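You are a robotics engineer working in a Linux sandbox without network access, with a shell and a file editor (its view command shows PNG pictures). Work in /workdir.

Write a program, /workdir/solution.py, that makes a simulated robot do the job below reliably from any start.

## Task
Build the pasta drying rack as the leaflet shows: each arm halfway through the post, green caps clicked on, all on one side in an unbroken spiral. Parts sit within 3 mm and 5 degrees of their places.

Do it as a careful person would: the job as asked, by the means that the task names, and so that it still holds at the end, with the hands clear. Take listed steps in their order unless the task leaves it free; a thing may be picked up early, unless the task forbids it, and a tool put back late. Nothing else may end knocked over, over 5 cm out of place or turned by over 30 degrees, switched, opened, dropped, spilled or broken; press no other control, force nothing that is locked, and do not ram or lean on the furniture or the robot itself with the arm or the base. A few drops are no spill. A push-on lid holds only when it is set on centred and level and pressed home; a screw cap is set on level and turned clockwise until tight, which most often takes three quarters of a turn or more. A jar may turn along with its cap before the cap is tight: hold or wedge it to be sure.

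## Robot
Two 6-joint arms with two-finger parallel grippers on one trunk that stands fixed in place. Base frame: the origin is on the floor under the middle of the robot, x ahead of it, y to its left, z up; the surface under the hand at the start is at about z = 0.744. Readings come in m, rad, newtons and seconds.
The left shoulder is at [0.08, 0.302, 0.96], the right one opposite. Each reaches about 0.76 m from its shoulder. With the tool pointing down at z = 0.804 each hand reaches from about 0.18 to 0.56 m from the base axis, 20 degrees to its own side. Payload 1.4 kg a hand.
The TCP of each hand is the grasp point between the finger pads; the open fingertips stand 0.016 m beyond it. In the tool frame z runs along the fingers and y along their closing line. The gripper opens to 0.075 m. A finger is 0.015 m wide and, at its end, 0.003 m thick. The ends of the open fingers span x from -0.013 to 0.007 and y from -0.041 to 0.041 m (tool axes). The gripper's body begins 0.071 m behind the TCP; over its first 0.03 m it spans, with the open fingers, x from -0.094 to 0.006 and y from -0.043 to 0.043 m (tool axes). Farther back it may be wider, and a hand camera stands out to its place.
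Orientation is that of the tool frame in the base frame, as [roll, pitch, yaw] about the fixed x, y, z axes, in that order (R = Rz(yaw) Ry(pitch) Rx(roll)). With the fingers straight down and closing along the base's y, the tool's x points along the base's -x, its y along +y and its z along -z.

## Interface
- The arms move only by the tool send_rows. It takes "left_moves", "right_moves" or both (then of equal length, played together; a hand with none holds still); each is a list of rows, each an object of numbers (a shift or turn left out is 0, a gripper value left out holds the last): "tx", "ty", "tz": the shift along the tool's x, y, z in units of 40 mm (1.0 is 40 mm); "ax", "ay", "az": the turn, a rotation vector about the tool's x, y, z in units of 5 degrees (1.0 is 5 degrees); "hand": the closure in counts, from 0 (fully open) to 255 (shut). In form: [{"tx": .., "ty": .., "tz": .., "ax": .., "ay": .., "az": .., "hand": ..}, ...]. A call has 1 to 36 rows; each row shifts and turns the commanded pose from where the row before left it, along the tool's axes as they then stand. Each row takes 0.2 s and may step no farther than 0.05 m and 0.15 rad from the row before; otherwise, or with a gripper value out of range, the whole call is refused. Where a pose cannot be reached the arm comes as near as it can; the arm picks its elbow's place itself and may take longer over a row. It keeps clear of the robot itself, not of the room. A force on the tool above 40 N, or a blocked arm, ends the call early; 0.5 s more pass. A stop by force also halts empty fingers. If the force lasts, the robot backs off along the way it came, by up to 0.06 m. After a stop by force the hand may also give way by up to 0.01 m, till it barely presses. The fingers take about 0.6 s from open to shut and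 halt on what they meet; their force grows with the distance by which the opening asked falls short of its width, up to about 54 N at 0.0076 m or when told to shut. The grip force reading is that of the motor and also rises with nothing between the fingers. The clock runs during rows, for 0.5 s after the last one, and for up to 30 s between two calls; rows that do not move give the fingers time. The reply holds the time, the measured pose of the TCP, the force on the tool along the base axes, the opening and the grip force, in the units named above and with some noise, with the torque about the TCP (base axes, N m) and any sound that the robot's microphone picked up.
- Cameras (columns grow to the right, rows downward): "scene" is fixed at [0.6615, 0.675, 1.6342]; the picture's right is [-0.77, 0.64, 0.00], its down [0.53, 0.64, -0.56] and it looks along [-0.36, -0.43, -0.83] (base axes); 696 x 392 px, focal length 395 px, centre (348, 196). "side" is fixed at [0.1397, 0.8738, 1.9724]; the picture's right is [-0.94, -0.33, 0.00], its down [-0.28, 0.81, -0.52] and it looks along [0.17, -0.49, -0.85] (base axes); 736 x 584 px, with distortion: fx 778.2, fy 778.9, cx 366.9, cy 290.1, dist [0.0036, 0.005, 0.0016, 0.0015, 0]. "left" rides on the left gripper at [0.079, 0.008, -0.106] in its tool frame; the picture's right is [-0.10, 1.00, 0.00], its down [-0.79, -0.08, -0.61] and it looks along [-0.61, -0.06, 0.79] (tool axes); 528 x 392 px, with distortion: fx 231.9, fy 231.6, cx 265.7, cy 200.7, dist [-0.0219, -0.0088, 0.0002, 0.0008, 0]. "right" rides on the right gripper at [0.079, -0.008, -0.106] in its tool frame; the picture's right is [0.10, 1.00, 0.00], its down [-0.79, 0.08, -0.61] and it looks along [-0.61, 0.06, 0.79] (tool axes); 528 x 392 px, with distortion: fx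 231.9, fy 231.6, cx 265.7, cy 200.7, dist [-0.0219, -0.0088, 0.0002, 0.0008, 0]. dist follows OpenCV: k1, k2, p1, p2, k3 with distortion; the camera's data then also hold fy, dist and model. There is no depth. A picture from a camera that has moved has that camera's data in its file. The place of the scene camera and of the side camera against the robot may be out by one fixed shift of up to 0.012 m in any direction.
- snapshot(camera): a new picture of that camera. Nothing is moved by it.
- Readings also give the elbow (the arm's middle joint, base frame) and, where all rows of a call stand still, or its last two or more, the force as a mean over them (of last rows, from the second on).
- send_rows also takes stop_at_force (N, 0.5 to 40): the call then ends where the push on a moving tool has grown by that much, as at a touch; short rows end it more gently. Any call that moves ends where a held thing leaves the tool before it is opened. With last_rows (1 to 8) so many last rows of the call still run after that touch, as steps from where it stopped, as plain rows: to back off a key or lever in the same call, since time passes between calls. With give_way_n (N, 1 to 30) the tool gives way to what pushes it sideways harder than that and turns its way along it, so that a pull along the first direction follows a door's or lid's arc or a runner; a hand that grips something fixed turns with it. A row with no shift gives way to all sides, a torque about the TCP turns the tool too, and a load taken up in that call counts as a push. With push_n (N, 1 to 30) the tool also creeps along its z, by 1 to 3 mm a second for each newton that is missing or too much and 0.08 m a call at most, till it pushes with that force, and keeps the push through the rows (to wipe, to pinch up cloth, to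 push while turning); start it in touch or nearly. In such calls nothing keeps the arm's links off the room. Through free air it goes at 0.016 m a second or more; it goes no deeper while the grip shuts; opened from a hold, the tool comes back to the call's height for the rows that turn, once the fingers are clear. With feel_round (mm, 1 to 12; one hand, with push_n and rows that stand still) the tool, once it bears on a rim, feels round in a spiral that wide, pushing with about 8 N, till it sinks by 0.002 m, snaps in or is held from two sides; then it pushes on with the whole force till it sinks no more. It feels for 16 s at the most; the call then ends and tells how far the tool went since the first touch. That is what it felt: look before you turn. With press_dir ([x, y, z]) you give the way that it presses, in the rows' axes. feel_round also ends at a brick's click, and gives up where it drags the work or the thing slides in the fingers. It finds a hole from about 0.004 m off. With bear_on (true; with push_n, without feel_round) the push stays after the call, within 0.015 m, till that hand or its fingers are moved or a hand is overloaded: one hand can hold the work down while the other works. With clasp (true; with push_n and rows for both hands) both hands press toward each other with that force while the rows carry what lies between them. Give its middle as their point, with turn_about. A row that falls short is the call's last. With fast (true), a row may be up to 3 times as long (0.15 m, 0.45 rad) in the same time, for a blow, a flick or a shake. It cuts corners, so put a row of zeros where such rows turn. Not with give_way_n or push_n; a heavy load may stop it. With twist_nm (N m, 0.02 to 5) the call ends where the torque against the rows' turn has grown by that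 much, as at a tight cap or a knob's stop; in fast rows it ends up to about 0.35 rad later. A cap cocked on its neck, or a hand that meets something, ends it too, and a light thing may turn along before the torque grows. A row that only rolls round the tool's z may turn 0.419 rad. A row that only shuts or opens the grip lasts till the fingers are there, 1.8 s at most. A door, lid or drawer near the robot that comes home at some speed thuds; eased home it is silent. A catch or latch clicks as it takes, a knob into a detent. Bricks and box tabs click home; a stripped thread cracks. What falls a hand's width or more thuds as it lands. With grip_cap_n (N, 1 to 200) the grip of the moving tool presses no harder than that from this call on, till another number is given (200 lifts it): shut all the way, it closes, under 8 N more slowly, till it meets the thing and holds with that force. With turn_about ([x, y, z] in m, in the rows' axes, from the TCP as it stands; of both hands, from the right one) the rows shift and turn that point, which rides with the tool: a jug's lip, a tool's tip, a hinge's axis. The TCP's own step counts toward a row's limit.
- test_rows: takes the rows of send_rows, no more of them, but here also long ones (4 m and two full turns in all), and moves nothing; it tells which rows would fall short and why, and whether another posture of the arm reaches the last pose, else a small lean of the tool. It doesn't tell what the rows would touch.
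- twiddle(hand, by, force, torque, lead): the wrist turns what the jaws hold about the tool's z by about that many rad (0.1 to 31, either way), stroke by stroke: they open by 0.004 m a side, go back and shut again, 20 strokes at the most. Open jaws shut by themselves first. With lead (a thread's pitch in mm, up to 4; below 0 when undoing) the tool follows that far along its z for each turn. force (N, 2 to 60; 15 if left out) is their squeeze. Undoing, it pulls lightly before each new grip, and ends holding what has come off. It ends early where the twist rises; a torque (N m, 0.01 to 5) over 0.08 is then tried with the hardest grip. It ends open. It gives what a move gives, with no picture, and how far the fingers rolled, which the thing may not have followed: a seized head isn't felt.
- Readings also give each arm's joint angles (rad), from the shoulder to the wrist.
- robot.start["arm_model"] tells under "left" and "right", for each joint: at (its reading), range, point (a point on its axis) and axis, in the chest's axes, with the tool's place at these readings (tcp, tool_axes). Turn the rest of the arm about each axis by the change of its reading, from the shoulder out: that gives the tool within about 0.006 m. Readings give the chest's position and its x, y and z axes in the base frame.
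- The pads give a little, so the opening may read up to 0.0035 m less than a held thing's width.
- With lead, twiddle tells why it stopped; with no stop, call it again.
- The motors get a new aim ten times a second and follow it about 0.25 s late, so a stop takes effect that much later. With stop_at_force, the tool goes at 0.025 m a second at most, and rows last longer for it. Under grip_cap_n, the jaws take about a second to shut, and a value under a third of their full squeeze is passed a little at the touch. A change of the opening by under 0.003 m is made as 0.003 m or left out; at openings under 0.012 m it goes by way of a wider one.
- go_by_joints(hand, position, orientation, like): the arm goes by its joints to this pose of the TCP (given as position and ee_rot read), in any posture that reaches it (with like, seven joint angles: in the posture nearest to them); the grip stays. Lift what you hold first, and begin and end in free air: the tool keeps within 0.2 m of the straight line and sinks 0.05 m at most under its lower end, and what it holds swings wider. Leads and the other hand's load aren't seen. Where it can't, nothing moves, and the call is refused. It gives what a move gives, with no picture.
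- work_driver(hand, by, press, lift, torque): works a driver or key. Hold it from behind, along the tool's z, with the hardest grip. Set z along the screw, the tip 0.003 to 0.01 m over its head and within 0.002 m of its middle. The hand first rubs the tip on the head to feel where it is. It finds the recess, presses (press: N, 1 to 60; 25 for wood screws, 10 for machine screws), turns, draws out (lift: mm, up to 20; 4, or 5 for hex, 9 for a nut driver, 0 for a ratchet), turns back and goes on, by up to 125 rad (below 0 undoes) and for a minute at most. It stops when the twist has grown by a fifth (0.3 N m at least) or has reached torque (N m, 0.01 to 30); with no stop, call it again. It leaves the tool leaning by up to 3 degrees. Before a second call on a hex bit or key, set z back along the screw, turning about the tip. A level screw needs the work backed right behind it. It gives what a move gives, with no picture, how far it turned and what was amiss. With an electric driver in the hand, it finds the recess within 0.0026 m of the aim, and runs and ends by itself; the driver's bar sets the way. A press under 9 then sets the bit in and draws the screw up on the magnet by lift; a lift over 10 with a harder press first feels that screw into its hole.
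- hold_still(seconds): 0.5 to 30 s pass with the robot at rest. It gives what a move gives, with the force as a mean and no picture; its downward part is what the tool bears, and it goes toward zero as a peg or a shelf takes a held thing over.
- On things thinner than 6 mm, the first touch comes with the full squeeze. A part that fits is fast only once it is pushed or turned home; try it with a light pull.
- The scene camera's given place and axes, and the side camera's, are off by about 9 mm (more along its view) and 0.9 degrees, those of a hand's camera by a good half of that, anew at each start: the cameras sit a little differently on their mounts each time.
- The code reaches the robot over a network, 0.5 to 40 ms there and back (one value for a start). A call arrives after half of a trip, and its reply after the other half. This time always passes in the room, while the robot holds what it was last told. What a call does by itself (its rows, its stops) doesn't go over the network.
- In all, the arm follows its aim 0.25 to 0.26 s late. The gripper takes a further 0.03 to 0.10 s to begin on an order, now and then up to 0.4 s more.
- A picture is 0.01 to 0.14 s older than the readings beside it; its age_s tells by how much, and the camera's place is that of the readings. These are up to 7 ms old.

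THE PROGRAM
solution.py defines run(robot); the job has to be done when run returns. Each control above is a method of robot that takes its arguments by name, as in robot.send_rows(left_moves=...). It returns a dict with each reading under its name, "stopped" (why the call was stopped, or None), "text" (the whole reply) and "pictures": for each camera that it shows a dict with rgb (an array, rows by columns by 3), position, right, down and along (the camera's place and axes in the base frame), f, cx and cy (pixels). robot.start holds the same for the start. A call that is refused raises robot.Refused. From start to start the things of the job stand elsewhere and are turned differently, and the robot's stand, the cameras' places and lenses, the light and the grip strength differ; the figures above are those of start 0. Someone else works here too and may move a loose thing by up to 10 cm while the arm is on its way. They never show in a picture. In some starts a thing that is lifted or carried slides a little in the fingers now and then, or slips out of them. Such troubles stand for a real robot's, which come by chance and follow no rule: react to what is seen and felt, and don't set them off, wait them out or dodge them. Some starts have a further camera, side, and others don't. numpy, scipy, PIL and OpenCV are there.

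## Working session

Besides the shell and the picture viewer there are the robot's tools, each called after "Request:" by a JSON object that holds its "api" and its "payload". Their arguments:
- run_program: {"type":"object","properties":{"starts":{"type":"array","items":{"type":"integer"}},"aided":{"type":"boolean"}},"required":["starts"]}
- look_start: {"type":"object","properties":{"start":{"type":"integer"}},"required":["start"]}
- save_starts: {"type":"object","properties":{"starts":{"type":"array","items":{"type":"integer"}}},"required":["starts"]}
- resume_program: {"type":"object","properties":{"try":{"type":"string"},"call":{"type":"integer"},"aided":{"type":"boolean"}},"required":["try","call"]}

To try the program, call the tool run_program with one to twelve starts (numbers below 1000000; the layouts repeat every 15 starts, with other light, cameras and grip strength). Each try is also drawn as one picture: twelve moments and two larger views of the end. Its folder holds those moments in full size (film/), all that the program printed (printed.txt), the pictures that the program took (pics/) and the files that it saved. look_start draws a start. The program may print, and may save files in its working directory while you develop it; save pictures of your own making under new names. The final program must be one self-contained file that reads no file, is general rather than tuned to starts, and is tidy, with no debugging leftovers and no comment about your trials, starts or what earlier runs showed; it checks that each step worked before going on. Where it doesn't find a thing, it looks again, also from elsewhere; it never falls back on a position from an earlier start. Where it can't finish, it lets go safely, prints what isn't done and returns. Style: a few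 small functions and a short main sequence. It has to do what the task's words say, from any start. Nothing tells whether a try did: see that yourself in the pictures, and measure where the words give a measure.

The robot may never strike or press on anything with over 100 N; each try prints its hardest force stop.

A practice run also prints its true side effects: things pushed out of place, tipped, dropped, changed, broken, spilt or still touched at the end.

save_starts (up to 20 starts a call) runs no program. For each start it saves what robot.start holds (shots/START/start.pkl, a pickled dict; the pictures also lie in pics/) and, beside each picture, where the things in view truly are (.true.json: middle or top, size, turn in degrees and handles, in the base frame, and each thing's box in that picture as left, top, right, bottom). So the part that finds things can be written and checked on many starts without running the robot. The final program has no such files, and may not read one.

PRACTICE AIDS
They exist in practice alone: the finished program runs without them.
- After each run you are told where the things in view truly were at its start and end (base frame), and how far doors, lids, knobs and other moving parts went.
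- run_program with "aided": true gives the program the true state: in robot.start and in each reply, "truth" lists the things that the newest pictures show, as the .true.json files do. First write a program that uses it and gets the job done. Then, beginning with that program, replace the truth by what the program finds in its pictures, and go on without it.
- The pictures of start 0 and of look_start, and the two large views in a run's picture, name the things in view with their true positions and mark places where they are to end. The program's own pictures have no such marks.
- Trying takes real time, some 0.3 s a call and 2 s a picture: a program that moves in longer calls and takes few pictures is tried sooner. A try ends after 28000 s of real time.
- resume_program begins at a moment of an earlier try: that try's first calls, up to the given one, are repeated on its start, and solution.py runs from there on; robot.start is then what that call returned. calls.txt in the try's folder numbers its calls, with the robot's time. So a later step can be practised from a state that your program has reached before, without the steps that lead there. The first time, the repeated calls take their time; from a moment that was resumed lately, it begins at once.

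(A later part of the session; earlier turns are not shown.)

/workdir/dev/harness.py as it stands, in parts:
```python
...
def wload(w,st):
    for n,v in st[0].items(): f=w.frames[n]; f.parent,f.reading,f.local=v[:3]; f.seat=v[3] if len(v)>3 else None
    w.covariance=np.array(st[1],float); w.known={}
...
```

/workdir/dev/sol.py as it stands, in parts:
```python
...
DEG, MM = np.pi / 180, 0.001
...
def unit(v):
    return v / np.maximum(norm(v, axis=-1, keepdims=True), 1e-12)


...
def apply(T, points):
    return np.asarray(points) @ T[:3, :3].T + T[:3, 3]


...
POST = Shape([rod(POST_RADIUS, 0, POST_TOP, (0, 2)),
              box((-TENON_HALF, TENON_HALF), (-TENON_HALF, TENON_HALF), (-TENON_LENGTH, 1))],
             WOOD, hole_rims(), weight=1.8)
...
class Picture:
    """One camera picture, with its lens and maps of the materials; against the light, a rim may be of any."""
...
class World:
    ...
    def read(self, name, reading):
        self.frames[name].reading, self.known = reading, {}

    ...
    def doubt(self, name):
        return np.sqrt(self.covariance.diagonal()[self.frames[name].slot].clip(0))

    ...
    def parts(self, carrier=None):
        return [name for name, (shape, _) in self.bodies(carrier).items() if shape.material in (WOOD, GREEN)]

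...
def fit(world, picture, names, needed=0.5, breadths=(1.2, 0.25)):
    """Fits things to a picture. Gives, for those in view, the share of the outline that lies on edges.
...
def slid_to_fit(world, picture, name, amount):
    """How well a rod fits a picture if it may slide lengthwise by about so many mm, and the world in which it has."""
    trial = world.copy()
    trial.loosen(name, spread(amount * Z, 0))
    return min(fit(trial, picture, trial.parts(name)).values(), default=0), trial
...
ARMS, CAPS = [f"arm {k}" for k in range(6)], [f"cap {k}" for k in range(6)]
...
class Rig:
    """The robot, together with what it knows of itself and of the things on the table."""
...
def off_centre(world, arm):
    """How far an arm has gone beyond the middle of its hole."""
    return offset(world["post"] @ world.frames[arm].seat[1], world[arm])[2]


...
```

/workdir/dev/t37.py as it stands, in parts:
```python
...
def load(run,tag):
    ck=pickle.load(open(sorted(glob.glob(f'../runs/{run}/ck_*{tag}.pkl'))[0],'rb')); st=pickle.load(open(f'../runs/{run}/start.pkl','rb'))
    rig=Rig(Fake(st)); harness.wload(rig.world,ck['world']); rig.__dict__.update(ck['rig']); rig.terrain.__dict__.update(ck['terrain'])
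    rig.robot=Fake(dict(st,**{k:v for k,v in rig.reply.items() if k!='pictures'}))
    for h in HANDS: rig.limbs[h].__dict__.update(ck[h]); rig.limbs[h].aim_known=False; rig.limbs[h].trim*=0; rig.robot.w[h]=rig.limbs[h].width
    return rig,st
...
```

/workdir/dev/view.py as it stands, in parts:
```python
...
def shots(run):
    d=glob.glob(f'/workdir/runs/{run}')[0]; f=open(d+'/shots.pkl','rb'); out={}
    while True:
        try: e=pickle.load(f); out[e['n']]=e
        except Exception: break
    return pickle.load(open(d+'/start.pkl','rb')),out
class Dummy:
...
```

Request:
{"api": "run_program", "payload": {"starts": [617,620,628,700,701,703,704,705,706,708,709,718], "aided": true}}

```text
start 617: the program ran to its end; ended at 1413 s after 1011 calls; force stops 0; side effects: none; picture: runs/030_start617/film.png
truly, at the start (base frame, m): drying rack base middle [0.566, 0.045, 0.759], turned 1.0 degrees; drying rack post middle [0.525, 0.253, 0.774], turned -86.0 degrees; drying rack arm middle [0.602, -0.121, 0.761], turned -81.0 degrees; drying rack arm middle [0.609, -0.166, 0.761], turned -81.0 degrees; drying rack arm middle [0.616, -0.209, 0.761], turned -81.0 degrees; drying rack arm middle [0.624, -0.254, 0.761], turned -81.0 degrees; drying rack arm middle [0.631, -0.298, 0.761], turned -81.0 degrees; drying rack arm middle [0.638, -0.342, 0.761], turned -81.0 degrees; arm end cap middle [0.458, 0.428, 0.752], turned -79.0 degrees; arm end cap middle [0.626, 0.328, 0.752], turned -48.0 degrees; arm end cap middle [0.426, 0.088, 0.752], turned -4.0 degrees; arm end cap middle [0.562, 0.329, 0.752], turned -153.0 degrees; arm end cap middle [0.597, 0.189, 0.752], turned 119.0 degrees; arm end cap middle [0.447, 0.181, 0.752], turned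 39.0 degrees; post rest middle [0.535, 0.253, 0.757], turned -86.0 degrees; brass grinder nut middle [0.573, -0.536, 0.749], turned -86.0 degrees
truly, at the end (base frame, m): drying rack base middle [0.515, 0.032, 0.759], turned -111.0 degrees; drying rack post middle [0.515, 0.032, 0.897], turned 160.0 degrees; drying rack arm middle [0.512, 0.032, 0.898], turned -94.0 degrees; drying rack arm middle [0.512, 0.03, 0.922], turned -66.0 degrees; drying rack arm middle [0.513, 0.029, 0.946], turned -37.0 degrees; drying rack arm middle [0.515, 0.028, 0.97], turned -6.0 degrees; drying rack arm middle [0.517, 0.027, 0.994], turned 26.0 degrees; drying rack arm middle [0.519, 0.03, 1.018], turned 57.0 degrees; arm end cap middle [0.633, 0.084, 0.922], turned -66.0 degrees; arm end cap middle [0.528, 0.161, 0.97], turned -6.0 degrees; arm end cap middle [0.645, 0.023, 0.898], turned -94.0 degrees; arm end cap middle [0.407, 0.103, 1.018], turned -123.0 degrees; arm end cap middle [0.458, 0.146, 0.994], turned -154.0 degrees; arm end cap middle [0.593, 0.135, 0.946], turned -37.0 degrees; post rest middle [0.535, 0.253, 0.757], turned -86.0 degrees
END

start 620: the program ran to its end; ended at 1359 s after 922 calls; force stops 0; side effects: none; picture: runs/030_start620/film.png
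truly, at the start (base frame, m): drying rack base middle [0.515, 0.052, 0.749], turned 15.0 degrees; drying rack post middle [0.4, 0.277, 0.764], turned -93.0 degrees; drying rack arm middle [0.502, -0.189, 0.751], turned -96.0 degrees; drying rack arm middle [0.498, -0.234, 0.751], turned -96.0 degrees; drying rack arm middle [0.493, -0.278, 0.751], turned -96.0 degrees; drying rack arm middle [0.489, -0.323, 0.751], turned -96.0 degrees; drying rack arm middle [0.485, -0.367, 0.751], turned -96.0 degrees; drying rack arm middle [0.48, -0.412, 0.751], turned -96.0 degrees; arm end cap middle [0.532, 0.398, 0.742], turned 80.0 degrees; arm end cap middle [0.676, 0.334, 0.742], turned -147.0 degrees; arm end cap middle [0.636, 0.433, 0.742], turned -166.0 degrees; arm end cap middle [0.718, 0.259, 0.742], turned 112.0 degrees; arm end cap middle [0.466, 0.481, 0.742], turned -112.0 degrees; arm end cap middle [0.405, 0.393, 0.742], turned 169.0 degrees; white burr ring middle [0.375, -0.637, 0.74], turned -90.0 degrees; pale grinder crown middle [0.475, -0.621, 0.75], turned -90.0 degrees
truly, at the end (base frame, m): drying rack base middle [0.508, 0.042, 0.749], turned -113.0 degrees; drying rack post middle [0.508, 0.042, 0.887], turned 157.0 degrees; drying rack arm middle [0.505, 0.042, 0.888], turned -99.0 degrees; drying rack arm middle [0.506, 0.041, 0.912], turned -69.0 degrees; drying rack arm middle [0.506, 0.04, 0.936], turned -39.0 degrees; drying rack arm middle [0.507, 0.039, 0.96], turned -8.0 degrees; drying rack arm middle [0.51, 0.038, 0.984], turned 23.0 degrees; drying rack arm middle [0.511, 0.039, 1.008], turned 53.0 degrees; arm end cap middle [0.63, 0.09, 0.912], turned 111.0 degrees; arm end cap middle [0.637, 0.023, 0.888], turned 81.0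 degrees; arm end cap middle [0.457, 0.16, 0.984], turned -157.0 degrees; arm end cap middle [0.405, 0.12, 1.008], turned -127.0 degrees; arm end cap middle [0.591, 0.143, 0.936], turned 141.0 degrees; arm end cap middle [0.526, 0.171, 0.96], turned 172.0 degrees; post rest middle [0.409, 0.276, 0.747], turned -93.0 degrees; dowel rest middle [0.495, -0.301, 0.741], turned -96.0 degrees
END

start 628: the program ran to its end; ended at 1159 s after 847 calls; force stops 0; side effects: none; picture: runs/030_start628/film.png
truly, at the start (base frame, m): drying rack base middle [0.429, -0.028, 0.751], turned 54.0 degrees; drying rack post middle [0.419, 0.16, 0.766], turned -84.0 degrees; drying rack arm middle [0.447, -0.236, 0.753], turned -74.0 degrees; drying rack arm middle [0.459, -0.279, 0.753], turned -74.0 degrees; drying rack arm middle [0.471, -0.322, 0.753], turned -74.0 degrees; drying rack arm middle [0.484, -0.366, 0.753], turned -74.0 degrees; drying rack arm middle [0.496, -0.408, 0.753], turned -74.0 degrees; drying rack arm middle [0.508, -0.452, 0.753], turned -74.0 degrees; arm end cap middle [0.34, 0.261, 0.744], turned -99.0 degrees; arm end cap middle [0.541, 0.269, 0.744], turned -84.0 degrees; arm end cap middle [0.592, 0.219, 0.744], turned 14.0 degrees; arm end cap middle [0.391, 0.257, 0.744], turned -23.0 degrees; arm end cap middle [0.604, 0.025, 0.744], turned -92.0 degrees; arm end cap middle [0.248, 0.374, 0.744], turned -139.0 degrees; dowel rest middle [0.481, -0.343, 0.743], turned -74.0 degrees; post rest middle [0.428, 0.161, 0.75], turned -84.0 degrees
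truly, at the end (base frame, m): drying rack base middle [0.453, -0.019, 0.751], turned -22.0 degrees; drying rack post middle [0.453, -0.019, 0.89], turned 160.0 degrees; drying rack arm middle [0.448, -0.019, 0.891], turned -93.0 degrees; drying rack arm middle [0.45, -0.02, 0.915], turned -65.0 degrees; drying rack arm middle [0.45, -0.023, 0.939], turned -37.0 degrees; drying rack arm middle [0.452, -0.022, 0.963], turned -6.0 degrees; drying rack arm middle [0.454, -0.023, 0.987], turned 25.0 degrees; drying rack arm middle [0.457, -0.022, 1.011], turned 53.0 degrees; arm end cap middle [0.571, 0.035, 0.915], turned -65.0 degrees; arm end cap middle [0.399, 0.098, 0.987], turned 25.0 degrees; arm end cap middle [0.581, -0.026, 0.891], turned 87.0 degrees; arm end cap middle [0.351, 0.059, 1.011], turned 53.0 degrees; arm end cap middle [0.53, 0.084, 0.939], turned -37.0 degrees; arm end cap middle [0.466, 0.111, 0.963], turned 174.0 degrees; dowel rest middle [0.482, -0.343, 0.743], turned -74.0 degrees; post rest middle [0.428, 0.161, 0.75], turned -84.0 degrees
END

start 700: the program ran to its end; ended at 1451 s after 1031 calls; force stops 0; side effects: none; picture: runs/030_start700/film.png
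truly, at the start (base frame, m): drying rack base middle [0.493, -0.021, 0.748], turned -91.0 degrees; drying rack post middle [0.468, 0.266, 0.763], turned -76.0 degrees; drying rack arm middle [0.386, -0.198, 0.75], turned -77.0 degrees; drying rack arm middle [0.396, -0.242, 0.75], turned -77.0 degrees; drying rack arm middle [0.406, -0.285, 0.75], turned -77.0 degrees; drying rack arm middle [0.416, -0.33, 0.75], turned -77.0 degrees; drying rack arm middle [0.426, -0.373, 0.75], turned -77.0 degrees; drying rack arm middle [0.436, -0.417, 0.75], turned -77.0 degrees; arm end cap middle [0.652, 0.273, 0.741], turned -155.0 degrees; arm end cap middle [0.482, 0.384, 0.741], turned -31.0 degrees; arm end cap middle [0.362, 0.113, 0.741], turned -152.0 degrees; arm end cap middle [0.302, 0.12, 0.741], turned 20.0 degrees; arm end cap middle [0.426, 0.146, 0.741], turned -21.0 degrees; arm end cap middle [0.504, 0.155, 0.741], turned -161.0 degrees; dowel rest middle [0.415, -0.307, 0.74], turned -77.0 degrees; post rest middle [0.478, 0.267, 0.746], turned -76.0 degrees
truly, at the end (base frame, m): drying rack base middle [0.497, -0.018, 0.748], turned 160.0 degrees; drying rack post middle [0.497, -0.018, 0.886], turned 161.0 degrees; drying rack arm middle [0.493, -0.017, 0.887], turned -95.0 degrees; drying rack arm middle [0.499, -0.021, 0.983], turned 26.0 degrees; drying rack arm middle [0.5, -0.02, 1.007], turned 55.0 degrees; drying rack arm middle [0.497, -0.021, 0.959], turned -4.0 degrees; drying rack arm middle [0.494, -0.021, 0.935], turned -36.0 degrees; drying rack arm middle [0.494, -0.02, 0.911], turned -65.0 degrees; arm end cap middle [0.615, 0.037, 0.911], turned 115.0 degrees; arm end cap middle [0.573, 0.086, 0.935], turned -36.0 degrees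; arm end cap middle [0.392, 0.057, 1.007], turned -125.0 degrees; arm end cap middle [0.506, 0.112, 0.959], turned 176.0 degrees; arm end cap middle [0.626, -0.03, 0.887], turned -96.0 degrees; arm end cap middle [0.441, 0.099, 0.983], turned -154.0 degrees; dowel rest middle [0.415, -0.305, 0.74], turned -78.0 degrees; post rest middle [0.478, 0.267, 0.746], turned -76.0 degrees
FAILED step 17 Setback(Setback('arm 2 did not show where expected'))

start 701: the program ran to its end; ended at 1442 s after 1064 calls; force stops 0; side effects: none; picture: runs/030_start701/film.png
truly, at the start (base frame, m): drying rack base middle [0.552, -0.078, 0.749], turned -95.0 degrees; drying rack post middle [0.451, 0.127, 0.764], turned -104.0 degrees; drying rack arm middle [0.429, -0.296, 0.751], turned -89.0 degrees; drying rack arm middle [0.43, -0.341, 0.751], turned -89.0 degrees; drying rack arm middle [0.43, -0.385, 0.751], turned -89.0 degrees; drying rack arm middle [0.431, -0.431, 0.751], turned -89.0 degrees; drying rack arm middle [0.431, -0.475, 0.751], turned -89.0 degrees; drying rack arm middle [0.432, -0.52, 0.751], turned -89.0 degrees; arm end cap middle [0.359, -0.01, 0.742], turned -82.0 degrees; arm end cap middle [0.398, 0.05, 0.742], turned -100.0 degrees; arm end cap middle [0.512, 0.242, 0.742], turned -162.0 degrees; arm end cap middle [0.464, 0.241, 0.742], turned 61.0 degrees; arm end cap middle [0.712, 0.256, 0.742], turned -57.0 degrees; arm end cap middle [0.672, 0.132, 0.742], turned 11.0 degrees; dowel rest middle [0.434, -0.408, 0.741], turned -89.0 degrees; post rest middle [0.461, 0.125, 0.748], turned -104.0 degrees
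truly, at the end (base frame, m): drying rack base middle [0.479, -0.061, 0.749], turned 158.0 degrees; drying rack post middle [0.479, -0.061, 0.888], turned 159.0 degrees; drying rack arm middle [0.475, -0.061, 0.889], turned -94.0 degrees; drying rack arm middle [0.477, -0.062, 0.913], turned -66.0 degrees; drying rack arm middle [0.477, -0.063, 0.937], turned -37.0 degrees; drying rack arm middle [0.484, -0.064, 1.009], turned 53.0 degrees; drying rack arm middle [0.479, -0.065, 0.961], turned -6.0 degrees; drying rack arm middle [0.481, -0.065, 0.985], turned 26.0 degrees; arm end cap middle [0.494, 0.067, 0.961], turned -6.0 degrees; arm end cap middle [0.423, 0.055, 0.985], turned 26.0 degrees; arm end cap middle [0.378, 0.017, 1.009], turned -127.0 degrees; arm end cap middle [0.599, -0.009, 0.913], turned 114.0 degrees; arm end cap middle [0.558, 0.043, 0.937], turned -37.0 degrees; arm end cap middle [0.608, -0.069, 0.889], turned 86.0 degrees; post rest middle [0.461, 0.125, 0.748], turned -104.0 degrees; dowel rest middle [0.435, -0.408, 0.741], turned -89.0 degrees
FAILED step 17 Setback(Setback('arm 3 did not show where expected'))

start 703: the program ran to its end; ended at 1232 s after 882 calls; force stops 0; side effects: none; picture: runs/030_start703/film.png
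truly, at the start (base frame, m): drying rack base middle [0.463, 0.225, 0.767], turned 54.0 degrees; drying rack post middle [0.452, 0.413, 0.782], turned -84.0 degrees; drying rack arm middle [0.48, 0.017, 0.769], turned -74.0 degrees; drying rack arm middle [0.492, -0.027, 0.769], turned -74.0 degrees; drying rack arm middle [0.504, -0.069, 0.769], turned -74.0 degrees; drying rack arm middle [0.517, -0.113, 0.769], turned -74.0 degrees; drying rack arm middle [0.529, -0.156, 0.769], turned -74.0 degrees; drying rack arm middle [0.542, -0.199, 0.769], turned -74.0 degrees; arm end cap middle [0.373, 0.513, 0.76], turned -99.0 degrees; arm end cap middle [0.574, 0.522, 0.76], turned -84.0 degrees; arm end cap middle [0.625, 0.472, 0.76], turned 14.0 degrees; arm end cap middle [0.424, 0.51, 0.76], turned -23.0 degrees; arm end cap middle [0.637, 0.278, 0.76], turned -92.0 degrees; arm end cap middle [0.282, 0.627, 0.76], turned -139.0 degrees; white burr ring middle [0.439, -0.455, 0.758], turned -86.0 degrees; grinder foot middle [0.424, -0.541, 0.76], turned -86.0 degrees
truly, at the end (base frame, m): drying rack base middle [0.448, 0.198, 0.767], turned -20.0 degrees; drying rack post middle [0.448, 0.198, 0.905], turned 162.0 degrees; drying rack arm middle [0.443, 0.198, 0.906], turned -91.0 degrees; drying rack arm middle [0.446, 0.196, 0.93], turned -63.0 degrees; drying rack arm middle [0.446, 0.195, 0.954], turned -34.0 degrees; drying rack arm middle [0.448, 0.194, 0.978], turned -2.0 degrees; drying rack arm middle [0.45, 0.193, 1.002], turned 24.0 degrees; drying rack arm middle [0.452, 0.194, 1.026], turned 57.0 degrees; arm end cap middle [0.395, 0.315, 1.002], turned -156.0 degrees; arm end cap middle [0.576, 0.194, 0.906], turned -91.0 degrees;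 arm end cap middle [0.565, 0.256, 0.93], turned -63.0 degrees; arm end cap middle [0.451, 0.327, 0.978], turned -2.0 degrees; arm end cap middle [0.521, 0.306, 0.954], turned -34.0 degrees; arm end cap middle [0.341, 0.267, 1.026], turned -123.0 degrees; white burr ring middle [0.439, -0.455, 0.758], turned -86.0 degrees; post rest middle [0.461, 0.414, 0.765], turned -84.0 degrees
END

start 704: the program ran to its end; ended at 1276 s after 917 calls; force stops 0; side effects: none; picture: runs/030_start704/film.png
truly, at the start (base frame, m): drying rack base middle [0.509, 0.012, 0.749], turned -94.0 degrees; drying rack post middle [0.451, 0.206, 0.764], turned -76.0 degrees; drying rack arm middle [0.49, -0.25, 0.751], turned -113.0 degrees; drying rack arm middle [0.473, -0.291, 0.751], turned -113.0 degrees; drying rack arm middle [0.456, -0.332, 0.751], turned -113.0 degrees; drying rack arm middle [0.438, -0.374, 0.751], turned -113.0 degrees; drying rack arm middle [0.42, -0.415, 0.751], turned -113.0 degrees; drying rack arm middle [0.403, -0.456, 0.751], turned -113.0 degrees; arm end cap middle [0.33, -0.058, 0.742], turned 8.0 degrees; arm end cap middle [0.43, 0.315, 0.742], turned 139.0 degrees; arm end cap middle [0.352, 0.115, 0.742], turned -133.0 degrees; arm end cap middle [0.608, 0.353, 0.742], turned -179.0 degrees; arm end cap middle [0.404, 0.413, 0.742], turned 47.0 degrees; arm end cap middle [0.544, 0.29, 0.742], turned 110.0 degrees; post rest middle [0.461, 0.207, 0.747], turned -76.0 degrees; dowel rest middle [0.45, -0.354, 0.741], turned -113.0 degrees
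truly, at the end (base frame, m): drying rack base middle [0.484, 0.01, 0.749], turned 158.0 degrees; drying rack post middle [0.484, 0.011, 0.887], turned 158.0 degrees; drying rack arm middle [0.48, 0.011, 0.888], turned -95.0 degrees; drying rack arm middle [0.482, 0.01, 0.912], turned -67.0 degrees; drying rack arm middle [0.481, 0.007, 0.936], turned -39.0 degrees; drying rack arm middle [0.483, 0.007, 0.96], turned -7.0 degrees; drying rack arm middle [0.485, 0.007, 0.984], turned 24.0 degrees; drying rack arm middle [0.488, 0.007, 1.008], turned 51.0 degrees; arm end cap middle [0.431, 0.128, 0.984], turned 24.0 degrees; arm end cap middle [0.564, 0.11, 0.936], turned 141.0 degrees; arm end cap middle [0.612, 0.0, 0.888], turned -95.0 degrees; arm end cap middle [0.384, 0.091, 1.008], turned -129.0 degrees; arm end cap middle [0.604, 0.063, 0.912], turned -67.0 degrees; arm end cap middle [0.501, 0.139, 0.96], turned 173.0 degrees; post rest middle [0.461, 0.207, 0.747], turned -76.0 degrees; dowel rest middle [0.45, -0.355, 0.741], turned -113.0 degrees
FAILED step 17 Setback(Setback('arm 5 did not show where expected'))

start 705: the program ran to its end; ended at 1217 s after 843 calls; force stops 0; side effects: none; picture: runs/030_start705/film.png
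truly, at the start (base frame, m): drying rack base middle [0.411, 0.176, 0.766], turned -17.0 degrees; drying rack post middle [0.414, 0.342, 0.781], turned -95.0 degrees; drying rack arm middle [0.377, -0.06, 0.768], turned -76.0 degrees; drying rack arm middle [0.388, -0.104, 0.768], turned -76.0 degrees; drying rack arm middle [0.398, -0.147, 0.768], turned -76.0 degrees; drying rack arm middle [0.409, -0.192, 0.768], turned -76.0 degrees; drying rack arm middle [0.419, -0.235, 0.768], turned -76.0 degrees; drying rack arm middle [0.43, -0.278, 0.768], turned -76.0 degrees; arm end cap middle [0.418, 0.414, 0.759], turned -100.0 degrees; arm end cap middle [0.322, 0.543, 0.759], turned -92.0 degrees; arm end cap middle [0.532, 0.529, 0.759], turned 78.0 degrees; arm end cap middle [0.436, 0.46, 0.759], turned -40.0 degrees; arm end cap middle [0.492, 0.413, 0.759], turned -110.0 degrees; arm end cap middle [0.568, 0.252, 0.759], turned 35.0 degrees; post rest middle [0.424, 0.341, 0.765], turned -95.0 degrees; dowel rest middle [0.407, -0.168, 0.758], turned -76.0 degrees
truly, at the end (base frame, m): drying rack base middle [0.439, 0.125, 0.766], turned -111.0 degrees; drying rack post middle [0.439, 0.125, 0.905], turned 161.0 degrees; drying rack arm middle [0.434, 0.125, 0.906], turned -92.0 degrees; drying rack arm middle [0.436, 0.123, 0.93], turned -63.0 degrees; drying rack arm middle [0.441, 0.122, 1.026], turned 55.0 degrees; drying rack arm middle [0.437, 0.123, 0.954], turned -34.0 degrees; drying rack arm middle [0.44, 0.121, 1.002], turned 24.0 degrees; drying rack arm middle [0.439, 0.121, 0.978], turned -4.0 degrees; arm end cap middle [0.555, 0.185, 0.93], turned -62.0 degrees; arm end cap middle [0.332, 0.198, 1.026], turned 55.0 degrees; arm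 end cap middle [0.567, 0.12, 0.906], turned 88.0 degrees; arm end cap middle [0.449, 0.253, 0.978], turned -4.0 degrees; arm end cap middle [0.512, 0.233, 0.954], turned -34.0 degrees; arm end cap middle [0.387, 0.243, 1.002], turned 24.0 degrees; brass grinder nut middle [0.388, -0.425, 0.757], turned -95.0 degrees; white burr ring middle [0.3, -0.513, 0.757], turned -95.0 degrees
END

start 706: the program ran to its end; ended at 1276 s after 895 calls; force stops 0; side effects: none; picture: runs/030_start706/film.png
truly, at the start (base frame, m): drying rack base middle [0.481, -0.048, 0.752], turned -155.0 degrees; drying rack post middle [0.406, 0.14, 0.767], turned -87.0 degrees; drying rack arm middle [0.535, -0.258, 0.754], turned -105.0 degrees; drying rack arm middle [0.524, -0.302, 0.754], turned -105.0 degrees; drying rack arm middle [0.513, -0.345, 0.754], turned -105.0 degrees; drying rack arm middle [0.501, -0.389, 0.754], turned -105.0 degrees; drying rack arm middle [0.49, -0.432, 0.754], turned -105.0 degrees; drying rack arm middle [0.479, -0.475, 0.754], turned -105.0 degrees; arm end cap middle [0.403, 0.265, 0.745], turned -6.0 degrees; arm end cap middle [0.552, 0.29, 0.745], turned -41.0 degrees; arm end cap middle [0.624, 0.331, 0.745], turned -95.0 degrees; arm end cap middle [0.278, 0.054, 0.745], turned -65.0 degrees; arm end cap middle [0.486, 0.299, 0.745], turned 74.0 degrees; arm end cap middle [0.593, 0.21, 0.745], turned -97.0 degrees; post rest middle [0.415, 0.14, 0.75], turned -87.0 degrees
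truly, at the end (base frame, m): drying rack base middle [0.484, -0.05, 0.752], turned 158.0 degrees; drying rack post middle [0.484, -0.049, 0.89], turned 159.0 degrees; drying rack arm middle [0.48, -0.049, 0.891], turned -95.0 degrees; drying rack arm middle [0.48, -0.05, 0.915], turned -66.0 degrees; drying rack arm middle [0.482, -0.052, 0.939], turned -37.0 degrees; drying rack arm middle [0.484, -0.054, 0.963], turned -5.0 degrees; drying rack arm middle [0.486, -0.054, 0.987], turned 23.0 degrees; drying rack arm middle [0.488, -0.052, 1.011], turned 53.0 degrees; arm end cap middle [0.613, -0.06, 0.891], turned -95.0 degrees; arm end cap middle [0.602, 0.003, 0.915], turned -66.0 degrees; arm end cap middle [0.433, 0.069, 0.987], turned 23.0 degrees; arm end cap middle [0.495, 0.079, 0.963], turned -5.0 degrees; arm end cap middle [0.382, 0.028, 1.011], turned 53.0 degrees; arm end cap middle [0.563, 0.053, 0.939], turned -37.0 degrees; dowel rest middle [0.51, -0.369, 0.744], turned -104.0 degrees; post rest middle [0.415, 0.139, 0.75], turned -87.0 degrees
END

start 708: the program ran to its end; ended at 1400 s after 963 calls; force stops 0; side effects: none; picture: runs/030_start708/film.png
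truly, at the start (base frame, m): drying rack base middle [0.588, 0.039, 0.764], turned -67.0 degrees; drying rack post middle [0.503, 0.268, 0.779], turned -104.0 degrees; drying rack arm middle [0.515, -0.176, 0.766], turned -94.0 degrees; drying rack arm middle [0.512, -0.221, 0.766], turned -94.0 degrees; drying rack arm middle [0.509, -0.265, 0.766], turned -94.0 degrees; drying rack arm middle [0.505, -0.311, 0.766], turned -94.0 degrees; drying rack arm middle [0.502, -0.355, 0.766], turned -94.0 degrees; drying rack arm middle [0.498, -0.4, 0.766], turned -94.0 degrees; arm end cap middle [0.601, 0.349, 0.757], turned -89.0 degrees; arm end cap middle [0.661, 0.364, 0.757], turned 138.0 degrees; arm end cap middle [0.409, 0.204, 0.757], turned 86.0 degrees; arm end cap middle [0.477, 0.447, 0.757], turned 28.0 degrees; arm end cap middle [0.547, 0.402, 0.757], turned -179.0 degrees; arm end cap middle [0.816, 0.335, 0.757], turned 152.0 degrees; white burr ring middle [0.39, -0.635, 0.755], turned -96.0 degrees; brass grinder nut middle [0.479, -0.548, 0.754], turned -96.0 degrees
truly, at the end (base frame, m): drying rack base middle [0.52, 0.011, 0.764], turned -112.0 degrees; drying rack post middle [0.52, 0.011, 0.902], turned 160.0 degrees; drying rack arm middle [0.516, 0.011, 0.903], turned -97.0 degrees; drying rack arm middle [0.518, 0.009, 0.927], turned -67.0 degrees; drying rack arm middle [0.518, 0.008, 0.951], turned -37.0 degrees; drying rack arm middle [0.52, 0.007, 0.975], turned -7.0 degrees; drying rack arm middle [0.523, 0.006, 0.999], turned 27.0 degrees; drying rack arm middle [0.524, 0.008, 1.023], turned 57.0 degrees; arm end cap middle [0.64, 0.062, 0.927], turned -67.0 degrees; arm end cap middle [0.648, -0.004, 0.903], turned 83.0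 degrees; arm end cap middle [0.536, 0.14, 0.975], turned 173.0 degrees; arm end cap middle [0.598, 0.115, 0.951], turned -37.0 degrees; arm end cap middle [0.413, 0.081, 1.023], turned -123.0 degrees; arm end cap middle [0.462, 0.125, 0.999], turned -153.0 degrees; dowel rest middle [0.511, -0.288, 0.756], turned -94.0 degrees; post rest middle [0.512, 0.264, 0.762], turned -105.0 degrees
END

start 709: the program ran to its end; ended at 1301 s after 914 calls; force stops 0; side effects: none; picture: runs/030_start709/film.png
truly, at the start (base frame, m): drying rack base middle [0.505, 0.083, 0.754], turned 93.0 degrees; drying rack post middle [0.451, 0.247, 0.769], turned -89.0 degrees; drying rack arm middle [0.431, -0.081, 0.756], turned -86.0 degrees; drying rack arm middle [0.434, -0.126, 0.756], turned -86.0 degrees; drying rack arm middle [0.438, -0.17, 0.756], turned -86.0 degrees; drying rack arm middle [0.441, -0.216, 0.756], turned -86.0 degrees; drying rack arm middle [0.444, -0.26, 0.756], turned -86.0 degrees; drying rack arm middle [0.448, -0.305, 0.756], turned -86.0 degrees; arm end cap middle [0.656, 0.317, 0.747], turned -142.0 degrees; arm end cap middle [0.717, 0.362, 0.747], turned -159.0 degrees; arm end cap middle [0.339, 0.102, 0.747], turned -164.0 degrees; arm end cap middle [0.291, 0.071, 0.747], turned -68.0 degrees; arm end cap middle [0.509, 0.365, 0.747], turned -96.0 degrees; arm end cap middle [0.337, 0.382, 0.747], turned 2.0 degrees; post rest middle [0.461, 0.247, 0.752], turned -89.0 degrees; dowel rest middle [0.443, -0.193, 0.746], turned -86.0 degrees
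truly, at the end (base frame, m): drying rack base middle [0.494, 0.083, 0.754], turned -20.0 degrees; drying rack post middle [0.494, 0.083, 0.892], turned 162.0 degrees; drying rack arm middle [0.49, 0.083, 0.893], turned -94.0 degrees; drying rack arm middle [0.491, 0.082, 0.917], turned -63.0 degrees; drying rack arm middle [0.492, 0.08, 0.941], turned -35.0 degrees; drying rack arm middle [0.494, 0.079, 0.965], turned -4.0 degrees; drying rack arm middle [0.496, 0.079, 0.989], turned 26.0 degrees; drying rack arm middle [0.497, 0.08, 1.013], turned 57.0 degrees; arm end cap middle [0.623, 0.073, 0.893], turned 86.0 degrees; arm end cap middle [0.438, 0.199, 0.989], turned -154.0 degrees; arm end cap middle [0.609, 0.143, 0.917], turned -62.0 degrees; arm end cap middle [0.568, 0.189, 0.941], turned -35.0 degrees; arm end cap middle [0.503, 0.212, 0.965], turned -4.0 degrees; arm end cap middle [0.386, 0.154, 1.013], turned 57.0 degrees; brass grinder nut middle [0.41, -0.535, 0.744], turned -92.0 degrees; post rest middle [0.461, 0.25, 0.752], turned -88.0 degrees
END

start 718: the program ran to its end; ended at 1226 s after 868 calls; force stops 0; side effects: none; picture: runs/030_start718/film.png
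truly, at the start (base frame, m): drying rack base middle [0.463, 0.225, 0.767], turned 54.0 degrees; drying rack post middle [0.452, 0.413, 0.782], turned -84.0 degrees; drying rack arm middle [0.48, 0.017, 0.769], turned -74.0 degrees; drying rack arm middle [0.492, -0.027, 0.769], turned -74.0 degrees; drying rack arm middle [0.504, -0.069, 0.769], turned -74.0 degrees; drying rack arm middle [0.517, -0.113, 0.769], turned -74.0 degrees; drying rack arm middle [0.529, -0.156, 0.769], turned -74.0 degrees; drying rack arm middle [0.542, -0.199, 0.769], turned -74.0 degrees; arm end cap middle [0.373, 0.513, 0.76], turned -99.0 degrees; arm end cap middle [0.574, 0.522, 0.76], turned -84.0 degrees; arm end cap middle [0.625, 0.472, 0.76], turned 14.0 degrees; arm end cap middle [0.424, 0.51, 0.76], turned -23.0 degrees; arm end cap middle [0.637, 0.278, 0.76], turned -92.0 degrees; arm end cap middle [0.282, 0.627, 0.76], turned -139.0 degrees; white burr ring middle [0.439, -0.455, 0.758], turned -86.0 degrees; grinder foot middle [0.424, -0.541, 0.76], turned -86.0 degrees
truly, at the end (base frame, m): drying rack base middle [0.454, 0.186, 0.767], turned -21.0 degrees; drying rack post middle [0.453, 0.187, 0.906], turned 159.0 degrees; drying rack arm middle [0.449, 0.187, 0.907], turned -95.0 degrees; drying rack arm middle [0.45, 0.186, 0.931], turned -66.0 degrees; drying rack arm middle [0.45, 0.183, 0.955], turned -37.0 degrees; drying rack arm middle [0.453, 0.184, 0.979], turned -4.0 degrees; drying rack arm middle [0.454, 0.184, 1.003], turned 22.0 degrees; drying rack arm middle [0.457, 0.185, 1.027], turned 54.0 degrees; arm end cap middle [0.582, 0.175, 0.907], turned 85.0 degrees; arm end cap middle [0.463, 0.316, 0.979], turned -4.0 degrees; arm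 end cap middle [0.349, 0.263, 1.027], turned 54.0 degrees; arm end cap middle [0.572, 0.241, 0.931], turned -66.0 degrees; arm end cap middle [0.403, 0.308, 1.003], turned 22.0 degrees; arm end cap middle [0.53, 0.289, 0.955], turned 143.0 degrees; white burr ring middle [0.439, -0.455, 0.758], turned -86.0 degrees; post rest middle [0.461, 0.414, 0.766], turned -84.0 degrees
END
```

```bash
cd /workdir; cat tmp/mock_rest.txt | cut -c1-150; for r in runs/030_*; do echo "== $r $(grep -c ' dab' $r/out.txt) dabs"; grep -E "SETBACK|threaded" $r/out.txt | cut -c1-150 | uniq -c; grep "^off" $r/out.txt; done; for s in 700 701 704; do awk '/STEP 17/{f=1} f&&/see#|SETBACK/' runs/030_start$s/out.txt | head -4 | cut -c1-170; done
```

```text
19 OK t 950 n 458 cpu 215 [450  75   4 230] [(0, 108)] [-61, 40, -130, -93, -9, -9, 40] rake 0 over [] moved 4 low []
5 OK t 977 n 454 cpu 172 [520  10  44 256] [(0, 120)] [-73, 40, -130, -84, 40] rake 1 over [16, 16, 12, 12] moved 3 low []
35 OK t 873 n 414 cpu 163 [505  40  39 285] [(0, 120)] [-73, 40, -130, -83, 40] rake 0 over [] moved 2 low []
28 OK t 1252 n 578 cpu 329 [470  40  21 214] [(0, 113)] [-66, 40, -130, -83, 40] rake 3 over [15, 15, 16, 16, 12, 12, 12, 12, 16, 16, 12, 12, 16, 16, 
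118 OK t 874 n 416 cpu 159 [455 -19  15 232] [(0, 69)] [-22, 40, -130, -83, 40] rake 0 over [] moved 2 low []
== runs/030_start617 13 dabs
      1 SETBACK Setback('post slipped out of the left hand') ['mount_post', 'take_post', 'pick', 'withdraw', 'glide', 'follow', 'drive', 'send']
      1 SETBACK Setback('an arm was stopped on its way') ['slide_rack', 'glide', 'follow', 'drive', 'send']
      1 SETBACK Setback('arm 0 is stuck in the post') ['mount_first_arm', 'mount_arm', 'thread_arm', 'slide_arm']
      1    threaded arm 0 0.44
      1    threaded arm 0 0.87
off [-1.3  1.7  2.   0.6 -1.  -5.7] [3, 4, 3, 4, 4, 4]
off [-2.2 -0.3  0.2  0.5 -1.4  0.3] [3, 3, 4, 4, 4, 4]
off [ 0.6 -0.3  0.1  0.4 -1.6  0.4] [3, 4, 4, 4, 4, 4]
== runs/030_start620 16 dabs
      1 SETBACK Setback('arm 3 slipped out of the right hand') ['mount_arm', 'pick', 'withdraw', 'glide', 'follow', 'drive', 'send']
      1 SETBACK Setback('arm 5 did not show where expected') ['true_up', 'measure_arms', 'check']
off [-3.8  0.6  0.1  1.6 -0.9 -1.7] [4, 4, 4, 4, 4, 4]
off [ 0.3  0.5  0.3 -0.2 -1.4  0.3] [4, 4, 4, 3, 4, 4]
== runs/030_start628 15 dabs
off [-1.   0.  -1.   1.2 -0.6 -1.1] [3, 4, 3, 4, 4, 4]
== runs/030_start700 13 dabs
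      1 SETBACK Setback('cap 2 did not show where expected') ['mount_cap', 'pick', 'take_hold', 'check']
      6 SETBACK Setback('arm 2 did not show where expected') ['true_up', 'measure_arms', 'check']
off [ 1.   2.6 -0.5  1.5  0.4 -1.9] [3, 3, 4, 4, 3, 4]
== runs/030_start701 16 dabs
      6 SETBACK Setback('arm 3 did not show where expected') ['true_up', 'measure_arms', 'check']
off [-3.5  1.5  0.5 -1.   0.5 -1.2] [3, 2, 3, 4, 4, 4]
== runs/030_start703 13 dabs
      1 SETBACK Setback('base did not show where expected') ['mount_post', 'seat_post', 'check']
      1 SETBACK Setback('arm 3 slipped out of the right hand') ['mount_arm', 'pick', 'withdraw', 'glide', 'follow', 'drive', 'send']
off [-6.1 -1.7  0.6 -0.3 -1.1 -1.9] [3, 4, 4, 4, 4, 4]
off [-1.5  0.9  0.9  0.5 -1.  -1.1] [3, 4, 4, 4, 4, 4]
== runs/030_start704 14 dabs
      6 SETBACK Setback('arm 5 did not show where expected') ['true_up', 'measure_arms', 'check']
== runs/030_start705 14 dabs
      1 SETBACK Setback('cap 2 did not show where expected') ['mount_cap', 'pick', 'take_hold', 'check']
off [-0.5 -2.1  1.4 -0.3  0.3  0.5] [4, 4, 4, 3, 4, 4]
off [-1.2  2.1  1.5 -0.2 -0.5  0.5] [4, 4, 4, 4, 4, 4]
off [-1.   0.8  1.6 -0.2 -0.5  0.2] [4, 4, 4, 4, 4, 4]
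== runs/030_start706 23 dabs
      1 SETBACK Setback('cap 0 has moved') ['mount_cap', 'pick', 'take_hold']
off [-2.6  0.1 -2.1 -0.8 -0.4 -1.3] [3, 4, 3, 4, 4, 4]
off [-0.3 -0.6  0.  -0.7 -0.9 -1.1] [3, 4, 3, 4, 4, 4]
== runs/030_start708 13 dabs
      1 SETBACK Setback('cap 3 has moved') ['mount_cap', 'pick', 'take_hold']
off [-1.5  3.1  0.3  0.1 -1.1  0.2] [3, 4, 2, 3, 4, 4]
off [-1.2  0.3  0.5  0.8 -2.2  0.1] [4, 4, 4, 3, 4, 4]
off [-1.3  0.3  0.6  0.8 -1.8  0.3] [3, 4, 4, 4, 4, 4]
off [-1.3  0.4  0.5  0.7 -1.8  0.4] [4, 4, 4, 3, 4, 4]
== runs/030_start709 14 dabs
      1 SETBACK Setback('arm 5 slipped out of the right hand') ['mount_arm', 'pick', 'withdraw', 'glide', 'follow', 'drive', 'send']
      1    threaded arm 3 0.47
      1    threaded arm 3 0.93
      1    threaded arm 4 0.47
      1    threaded arm 4 0.9
off [-0.9 -5.1 -2.5  1.6  0.2 -0.2] [2, 3, 3, 4, 4, 4]
off [-0.6  1.1 -0.4  0.7 -0.3 -0.5] [2, 2, 4, 4, 4, 4]
== runs/030_start718 17 dabs
off [-3.4 -0.   1.5  0.6 -2.5  1.9] [3, 4, 3, 4, 3, 4]
off [-0.3  0.3 -0.8  0.1  0.7 -0.6] [3, 4, 4, 4, 4, 4]
   see#893 left  b:100 p:86 c0:54 c1:57 c3:94 c4:96 c5:95 a0:98 a1:99 a2:98 a3:100 a4:90 a5:95 | b[2,2,0]y160t0 p[2,2,2]y161t0
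   see#895 left  p:71 c0:67 c3:100 c4:99 c5:95 a1:89 a2:74 a3:87 a4:94 a5:90 | p[2,3,1]y161t0
   see#898 right b:100 p:89 c0:0 c1:64 c2:81 c4:75 c5:22 a0:97 a1:92 a2:98 a3:82 a4:95 a5:88 | b[1,2,0]y160t0 p[1,3,2]y161t0
   see#900 right p:91 c2:73 c3:100 c4:93 c5:100 a0:100 a1:95 a2:93 a3:80 a4:86 a5:77 | p[2,1,2]y161t0
   see#940 left  b:100 p:89 c0:75 c1:0 c3:96 c4:100 c5:100 a0:77 a1:78 a2:96 a3:97 a4:97 a5:99 | b[6,-1,1]y158t0 p[6,-1,1]y159t0
   see#942 left  p:85 c0:83 c3:99 c4:100 c5:100 a1:96 a2:90 a3:78 a4:90 a5:92 | p[6,0,1]y159t0
   see#945 right b:86 p:78 c0:23 c1:47 c2:100 c3:83 c4:88 a0:98 a1:87 a2:97 a3:97 a4:85 a5:91 | b[6,1,1]y158t0 p[6,1,1]y159t0
   see#947 right p:83 c2:64 c3:92 c4:92 c5:100 a0:97 a1:98 a2:88 a3:96 a4:84 a5:100 | p[7,-1,1]y159t0
   see#838 left  b:98 p:90 c0:99 c1:80 c2:100 c3:83 c4:91 c5:99 a0:99 a1:91 a2:91 a3:88 a4:74 a5:96 | b[-2,4,0]y158t0 p[-2,3,1]y158t0
   see#840 left  p:100 c1:83 c3:89 c4:82 c5:87 a0:100 a1:95 a2:84 a3:97 a4:84 | p[-2,2,1]y158t0
SETBACK Setback('arm 5 did not show where expected') ['true_up', 'measure_arms', 'check']
   see#846 scene b:99 p:96 c0:100 c1:100 c2:100 c3:100 c4:83 c5:96 a0:100 a1:97 a2:87 a3:88 a4:90 a5:88 | b[-1,2,0]y158t0 p[-1,1,1]y158t0
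```

```bash
cd /workdir/dev && cat > t64.py <<'E'
from view import *
import re,sol
sol.TRACE=lambda *a:None; sol.LOG=lambda *a:0
out=[]
for d in sorted(glob.glob('/workdir/runs/'+sys.argv[1])):
    run=d.split('/')[-1]
    try: L=open(d+'/out.txt').read(); 
    except Exception: continue
    if 'STEP 17' not in L: continue
    st,S=shots(run); rig=Rig(Dummy(st)); w=rig.world
    seg=re.split(r'\noff|\nSETBACK',L.split('STEP 17')[1])[0]
    for n in sorted({int(m) for m in re.findall(r'see#(\d+)',seg)}):
        s=S[n]
        if not s['truth']: continue
        harness.wload(w,s['world']); p=Picture(s['cam'],s['pic'],rig.casts[s['cam']]); fit(w,p,w.parts())
        th=s['truth']; post=[t for t in th if t['name']=='drying rack post']; arms=[t for t in th if t['name']=='drying rack arm']
        if not post or len(arms)<5: continue
        pc=np.array(post[0]['centre']); A=[];b=[]
        for t in arms:
            c=np.array(t['centre']); lat=np.array([np.cos(t['yaw']*DEG),np.sin(t['yaw']*DEG)]); A.append(lat*(c[2]-pc[2])); b.append(lat@(c-pc)[:2])
        tilt=np.linalg.lstsq(np.vstack([A,.03*np.eye(2)]),np.r_[b,0,0],rcond=None)[0]
        for a in ARMS:
            t=min(arms,key=lambda t:abs(t['centre'][2]-pc[2]-(w[a][2,3]-apply(w['post'],POST.centre)[2])))
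            c=np.array(t['centre'])
            if abs(c[2]-pc[2]-(w[a][2,3]-apply(w['post'],POST.centre)[2]))>.008: continue
            true=((c-pc)[:2]-tilt*(c[2]-pc[2]))@w[a][:2,2]/MM+4
            sh,seen=slid_to_fit(w,p,a,5); r=w[a][:3,3]-w[p.camera][:3,3]
            if sh>=.5: out.append((run,n,a,-np.arcsin(unit(r)[2])/DEG,np.arccos(abs(unit(r)@w[a][:3,2]))/DEG,off_centre(seen,a)/MM,true,seen.doubt(a)[2]/MM,s['cam']))
    print(run,post and post[0]['centre'],flush=True)
pickle.dump(out,open(sys.argv[2],'wb'))
E
export OPENBLAS_NUM_THREADS=1; (timeout 560 python3 t64.py "030_*" ../tmp/m30.pkl | tail -2) & timeout 560 python3 t64.py "027_*" ../tmp/m27.pkl | tail -2; wait
cat > t65.py <<'E'
import pickle,numpy as np,collections,sys
for f in sys.argv[1:]:
    R=pickle.load(open(f,'rb')); print(f,len(R))
    for key,edges in ((3,[-10,8,15,25,35,60]),(4,[0,20,30,45,60,91])):
        for a,b in zip(edges,edges[1:]):
            s=[r for r in R if a<=r[key]<b]
            if s: e=np.array([r[5]-r[6] for r in s]); print('  ','el' if key==3 else 'ang',a,b,len(s),'mean %.2f sd %.2f max %.1f doubt %.2f'%(e.mean(),e.std(),abs(e).max(),np.mean([r[7] for r in s])))
    G=collections.defaultdict(list)
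    for r in R: G[r[0],r[2]].append(r)
    for name,wf in (('doubt',lambda r:r[7]**-2),('sin4',lambda r:np.sin(np.radians(r[4]))**4),('both',lambda r:r[7]**-2*np.sin(np.radians(r[4]))**2)):
        e=np.array([np.average([r[5]-r[6] for r in g],weights=[wf(r) for r in g]) for g in G.values()])
        if len(e): print('  ',name,'mean %.2f sd %.2f max %.1f'%(e.mean(),e.std(),abs(e).max()))
E
python3 t65.py ../tmp/m30.pkl ../tmp/m27.pkl
```

```text
027_start48 [0.524, 0.021, 0.903]
027_start54 [0.532, 0.002, 0.898]
030_start709 [0.494, 0.083, 0.892]
030_start718 [0.453, 0.187, 0.906]
../tmp/m30.pkl 236
   el -10 8 82 mean -0.09 sd 0.70 max 1.7 doubt 0.69
   el 8 15 67 mean -0.15 sd 0.57 max 1.7 doubt 0.75
   el 15 25 68 mean -0.23 sd 0.91 max 3.6 doubt 1.77
   el 25 35 18 mean -0.65 sd 0.77 max 2.2 doubt 3.13
   ang 0 20 32 mean -0.22 sd 0.63 max 1.5 doubt 1.15
   ang 20 30 23 mean -0.25 sd 0.66 max 2.1 doubt 2.83
   ang 30 45 48 mean -0.01 sd 1.02 max 3.6 doubt 1.74
   ang 45 60 45 mean -0.37 sd 0.65 max 2.5 doubt 0.83
   ang 60 91 88 mean -0.17 sd 0.66 max 1.7 doubt 0.69
   doubt mean -0.21 sd 0.55 max 1.9
   sin4 mean -0.22 sd 0.57 max 1.6
   both mean -0.21 sd 0.57 max 1.8
../tmp/m27.pkl 224
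   el -10 8 4 mean 0.19 sd 0.22 max 0.4 doubt 0.44
   el 8 15 38 mean 0.19 sd 0.93 max 2.4 doubt 0.53
   el 15 25 72 mean 0.00 sd 0.62 max 1.8 doubt 0.53
   el 25 35 82 mean -0.38 sd 0.53 max 1.8 doubt 1.29
   el 35 60 28 mean -0.33 sd 0.51 max 1.5 doubt 3.87
   ang 0 20 10 mean -0.12 sd 0.69 max 1.3 doubt 0.69
   ang 20 30 23 mean 0.33 sd 0.51 max 1.5 doubt 0.61
   ang 30 45 57 mean -0.07 sd 0.71 max 1.8 doubt 2.07
   ang 45 60 44 mean -0.18 sd 0.79 max 2.4 doubt 1.80
   ang 60 91 90 mean -0.30 sd 0.57 max 1.6 doubt 0.63
   doubt mean -0.15 sd 0.56 max 1.8
   sin4 mean -0.22 sd 0.55 max 1.6
   both mean -0.19 sd 0.55 max 1.7
```

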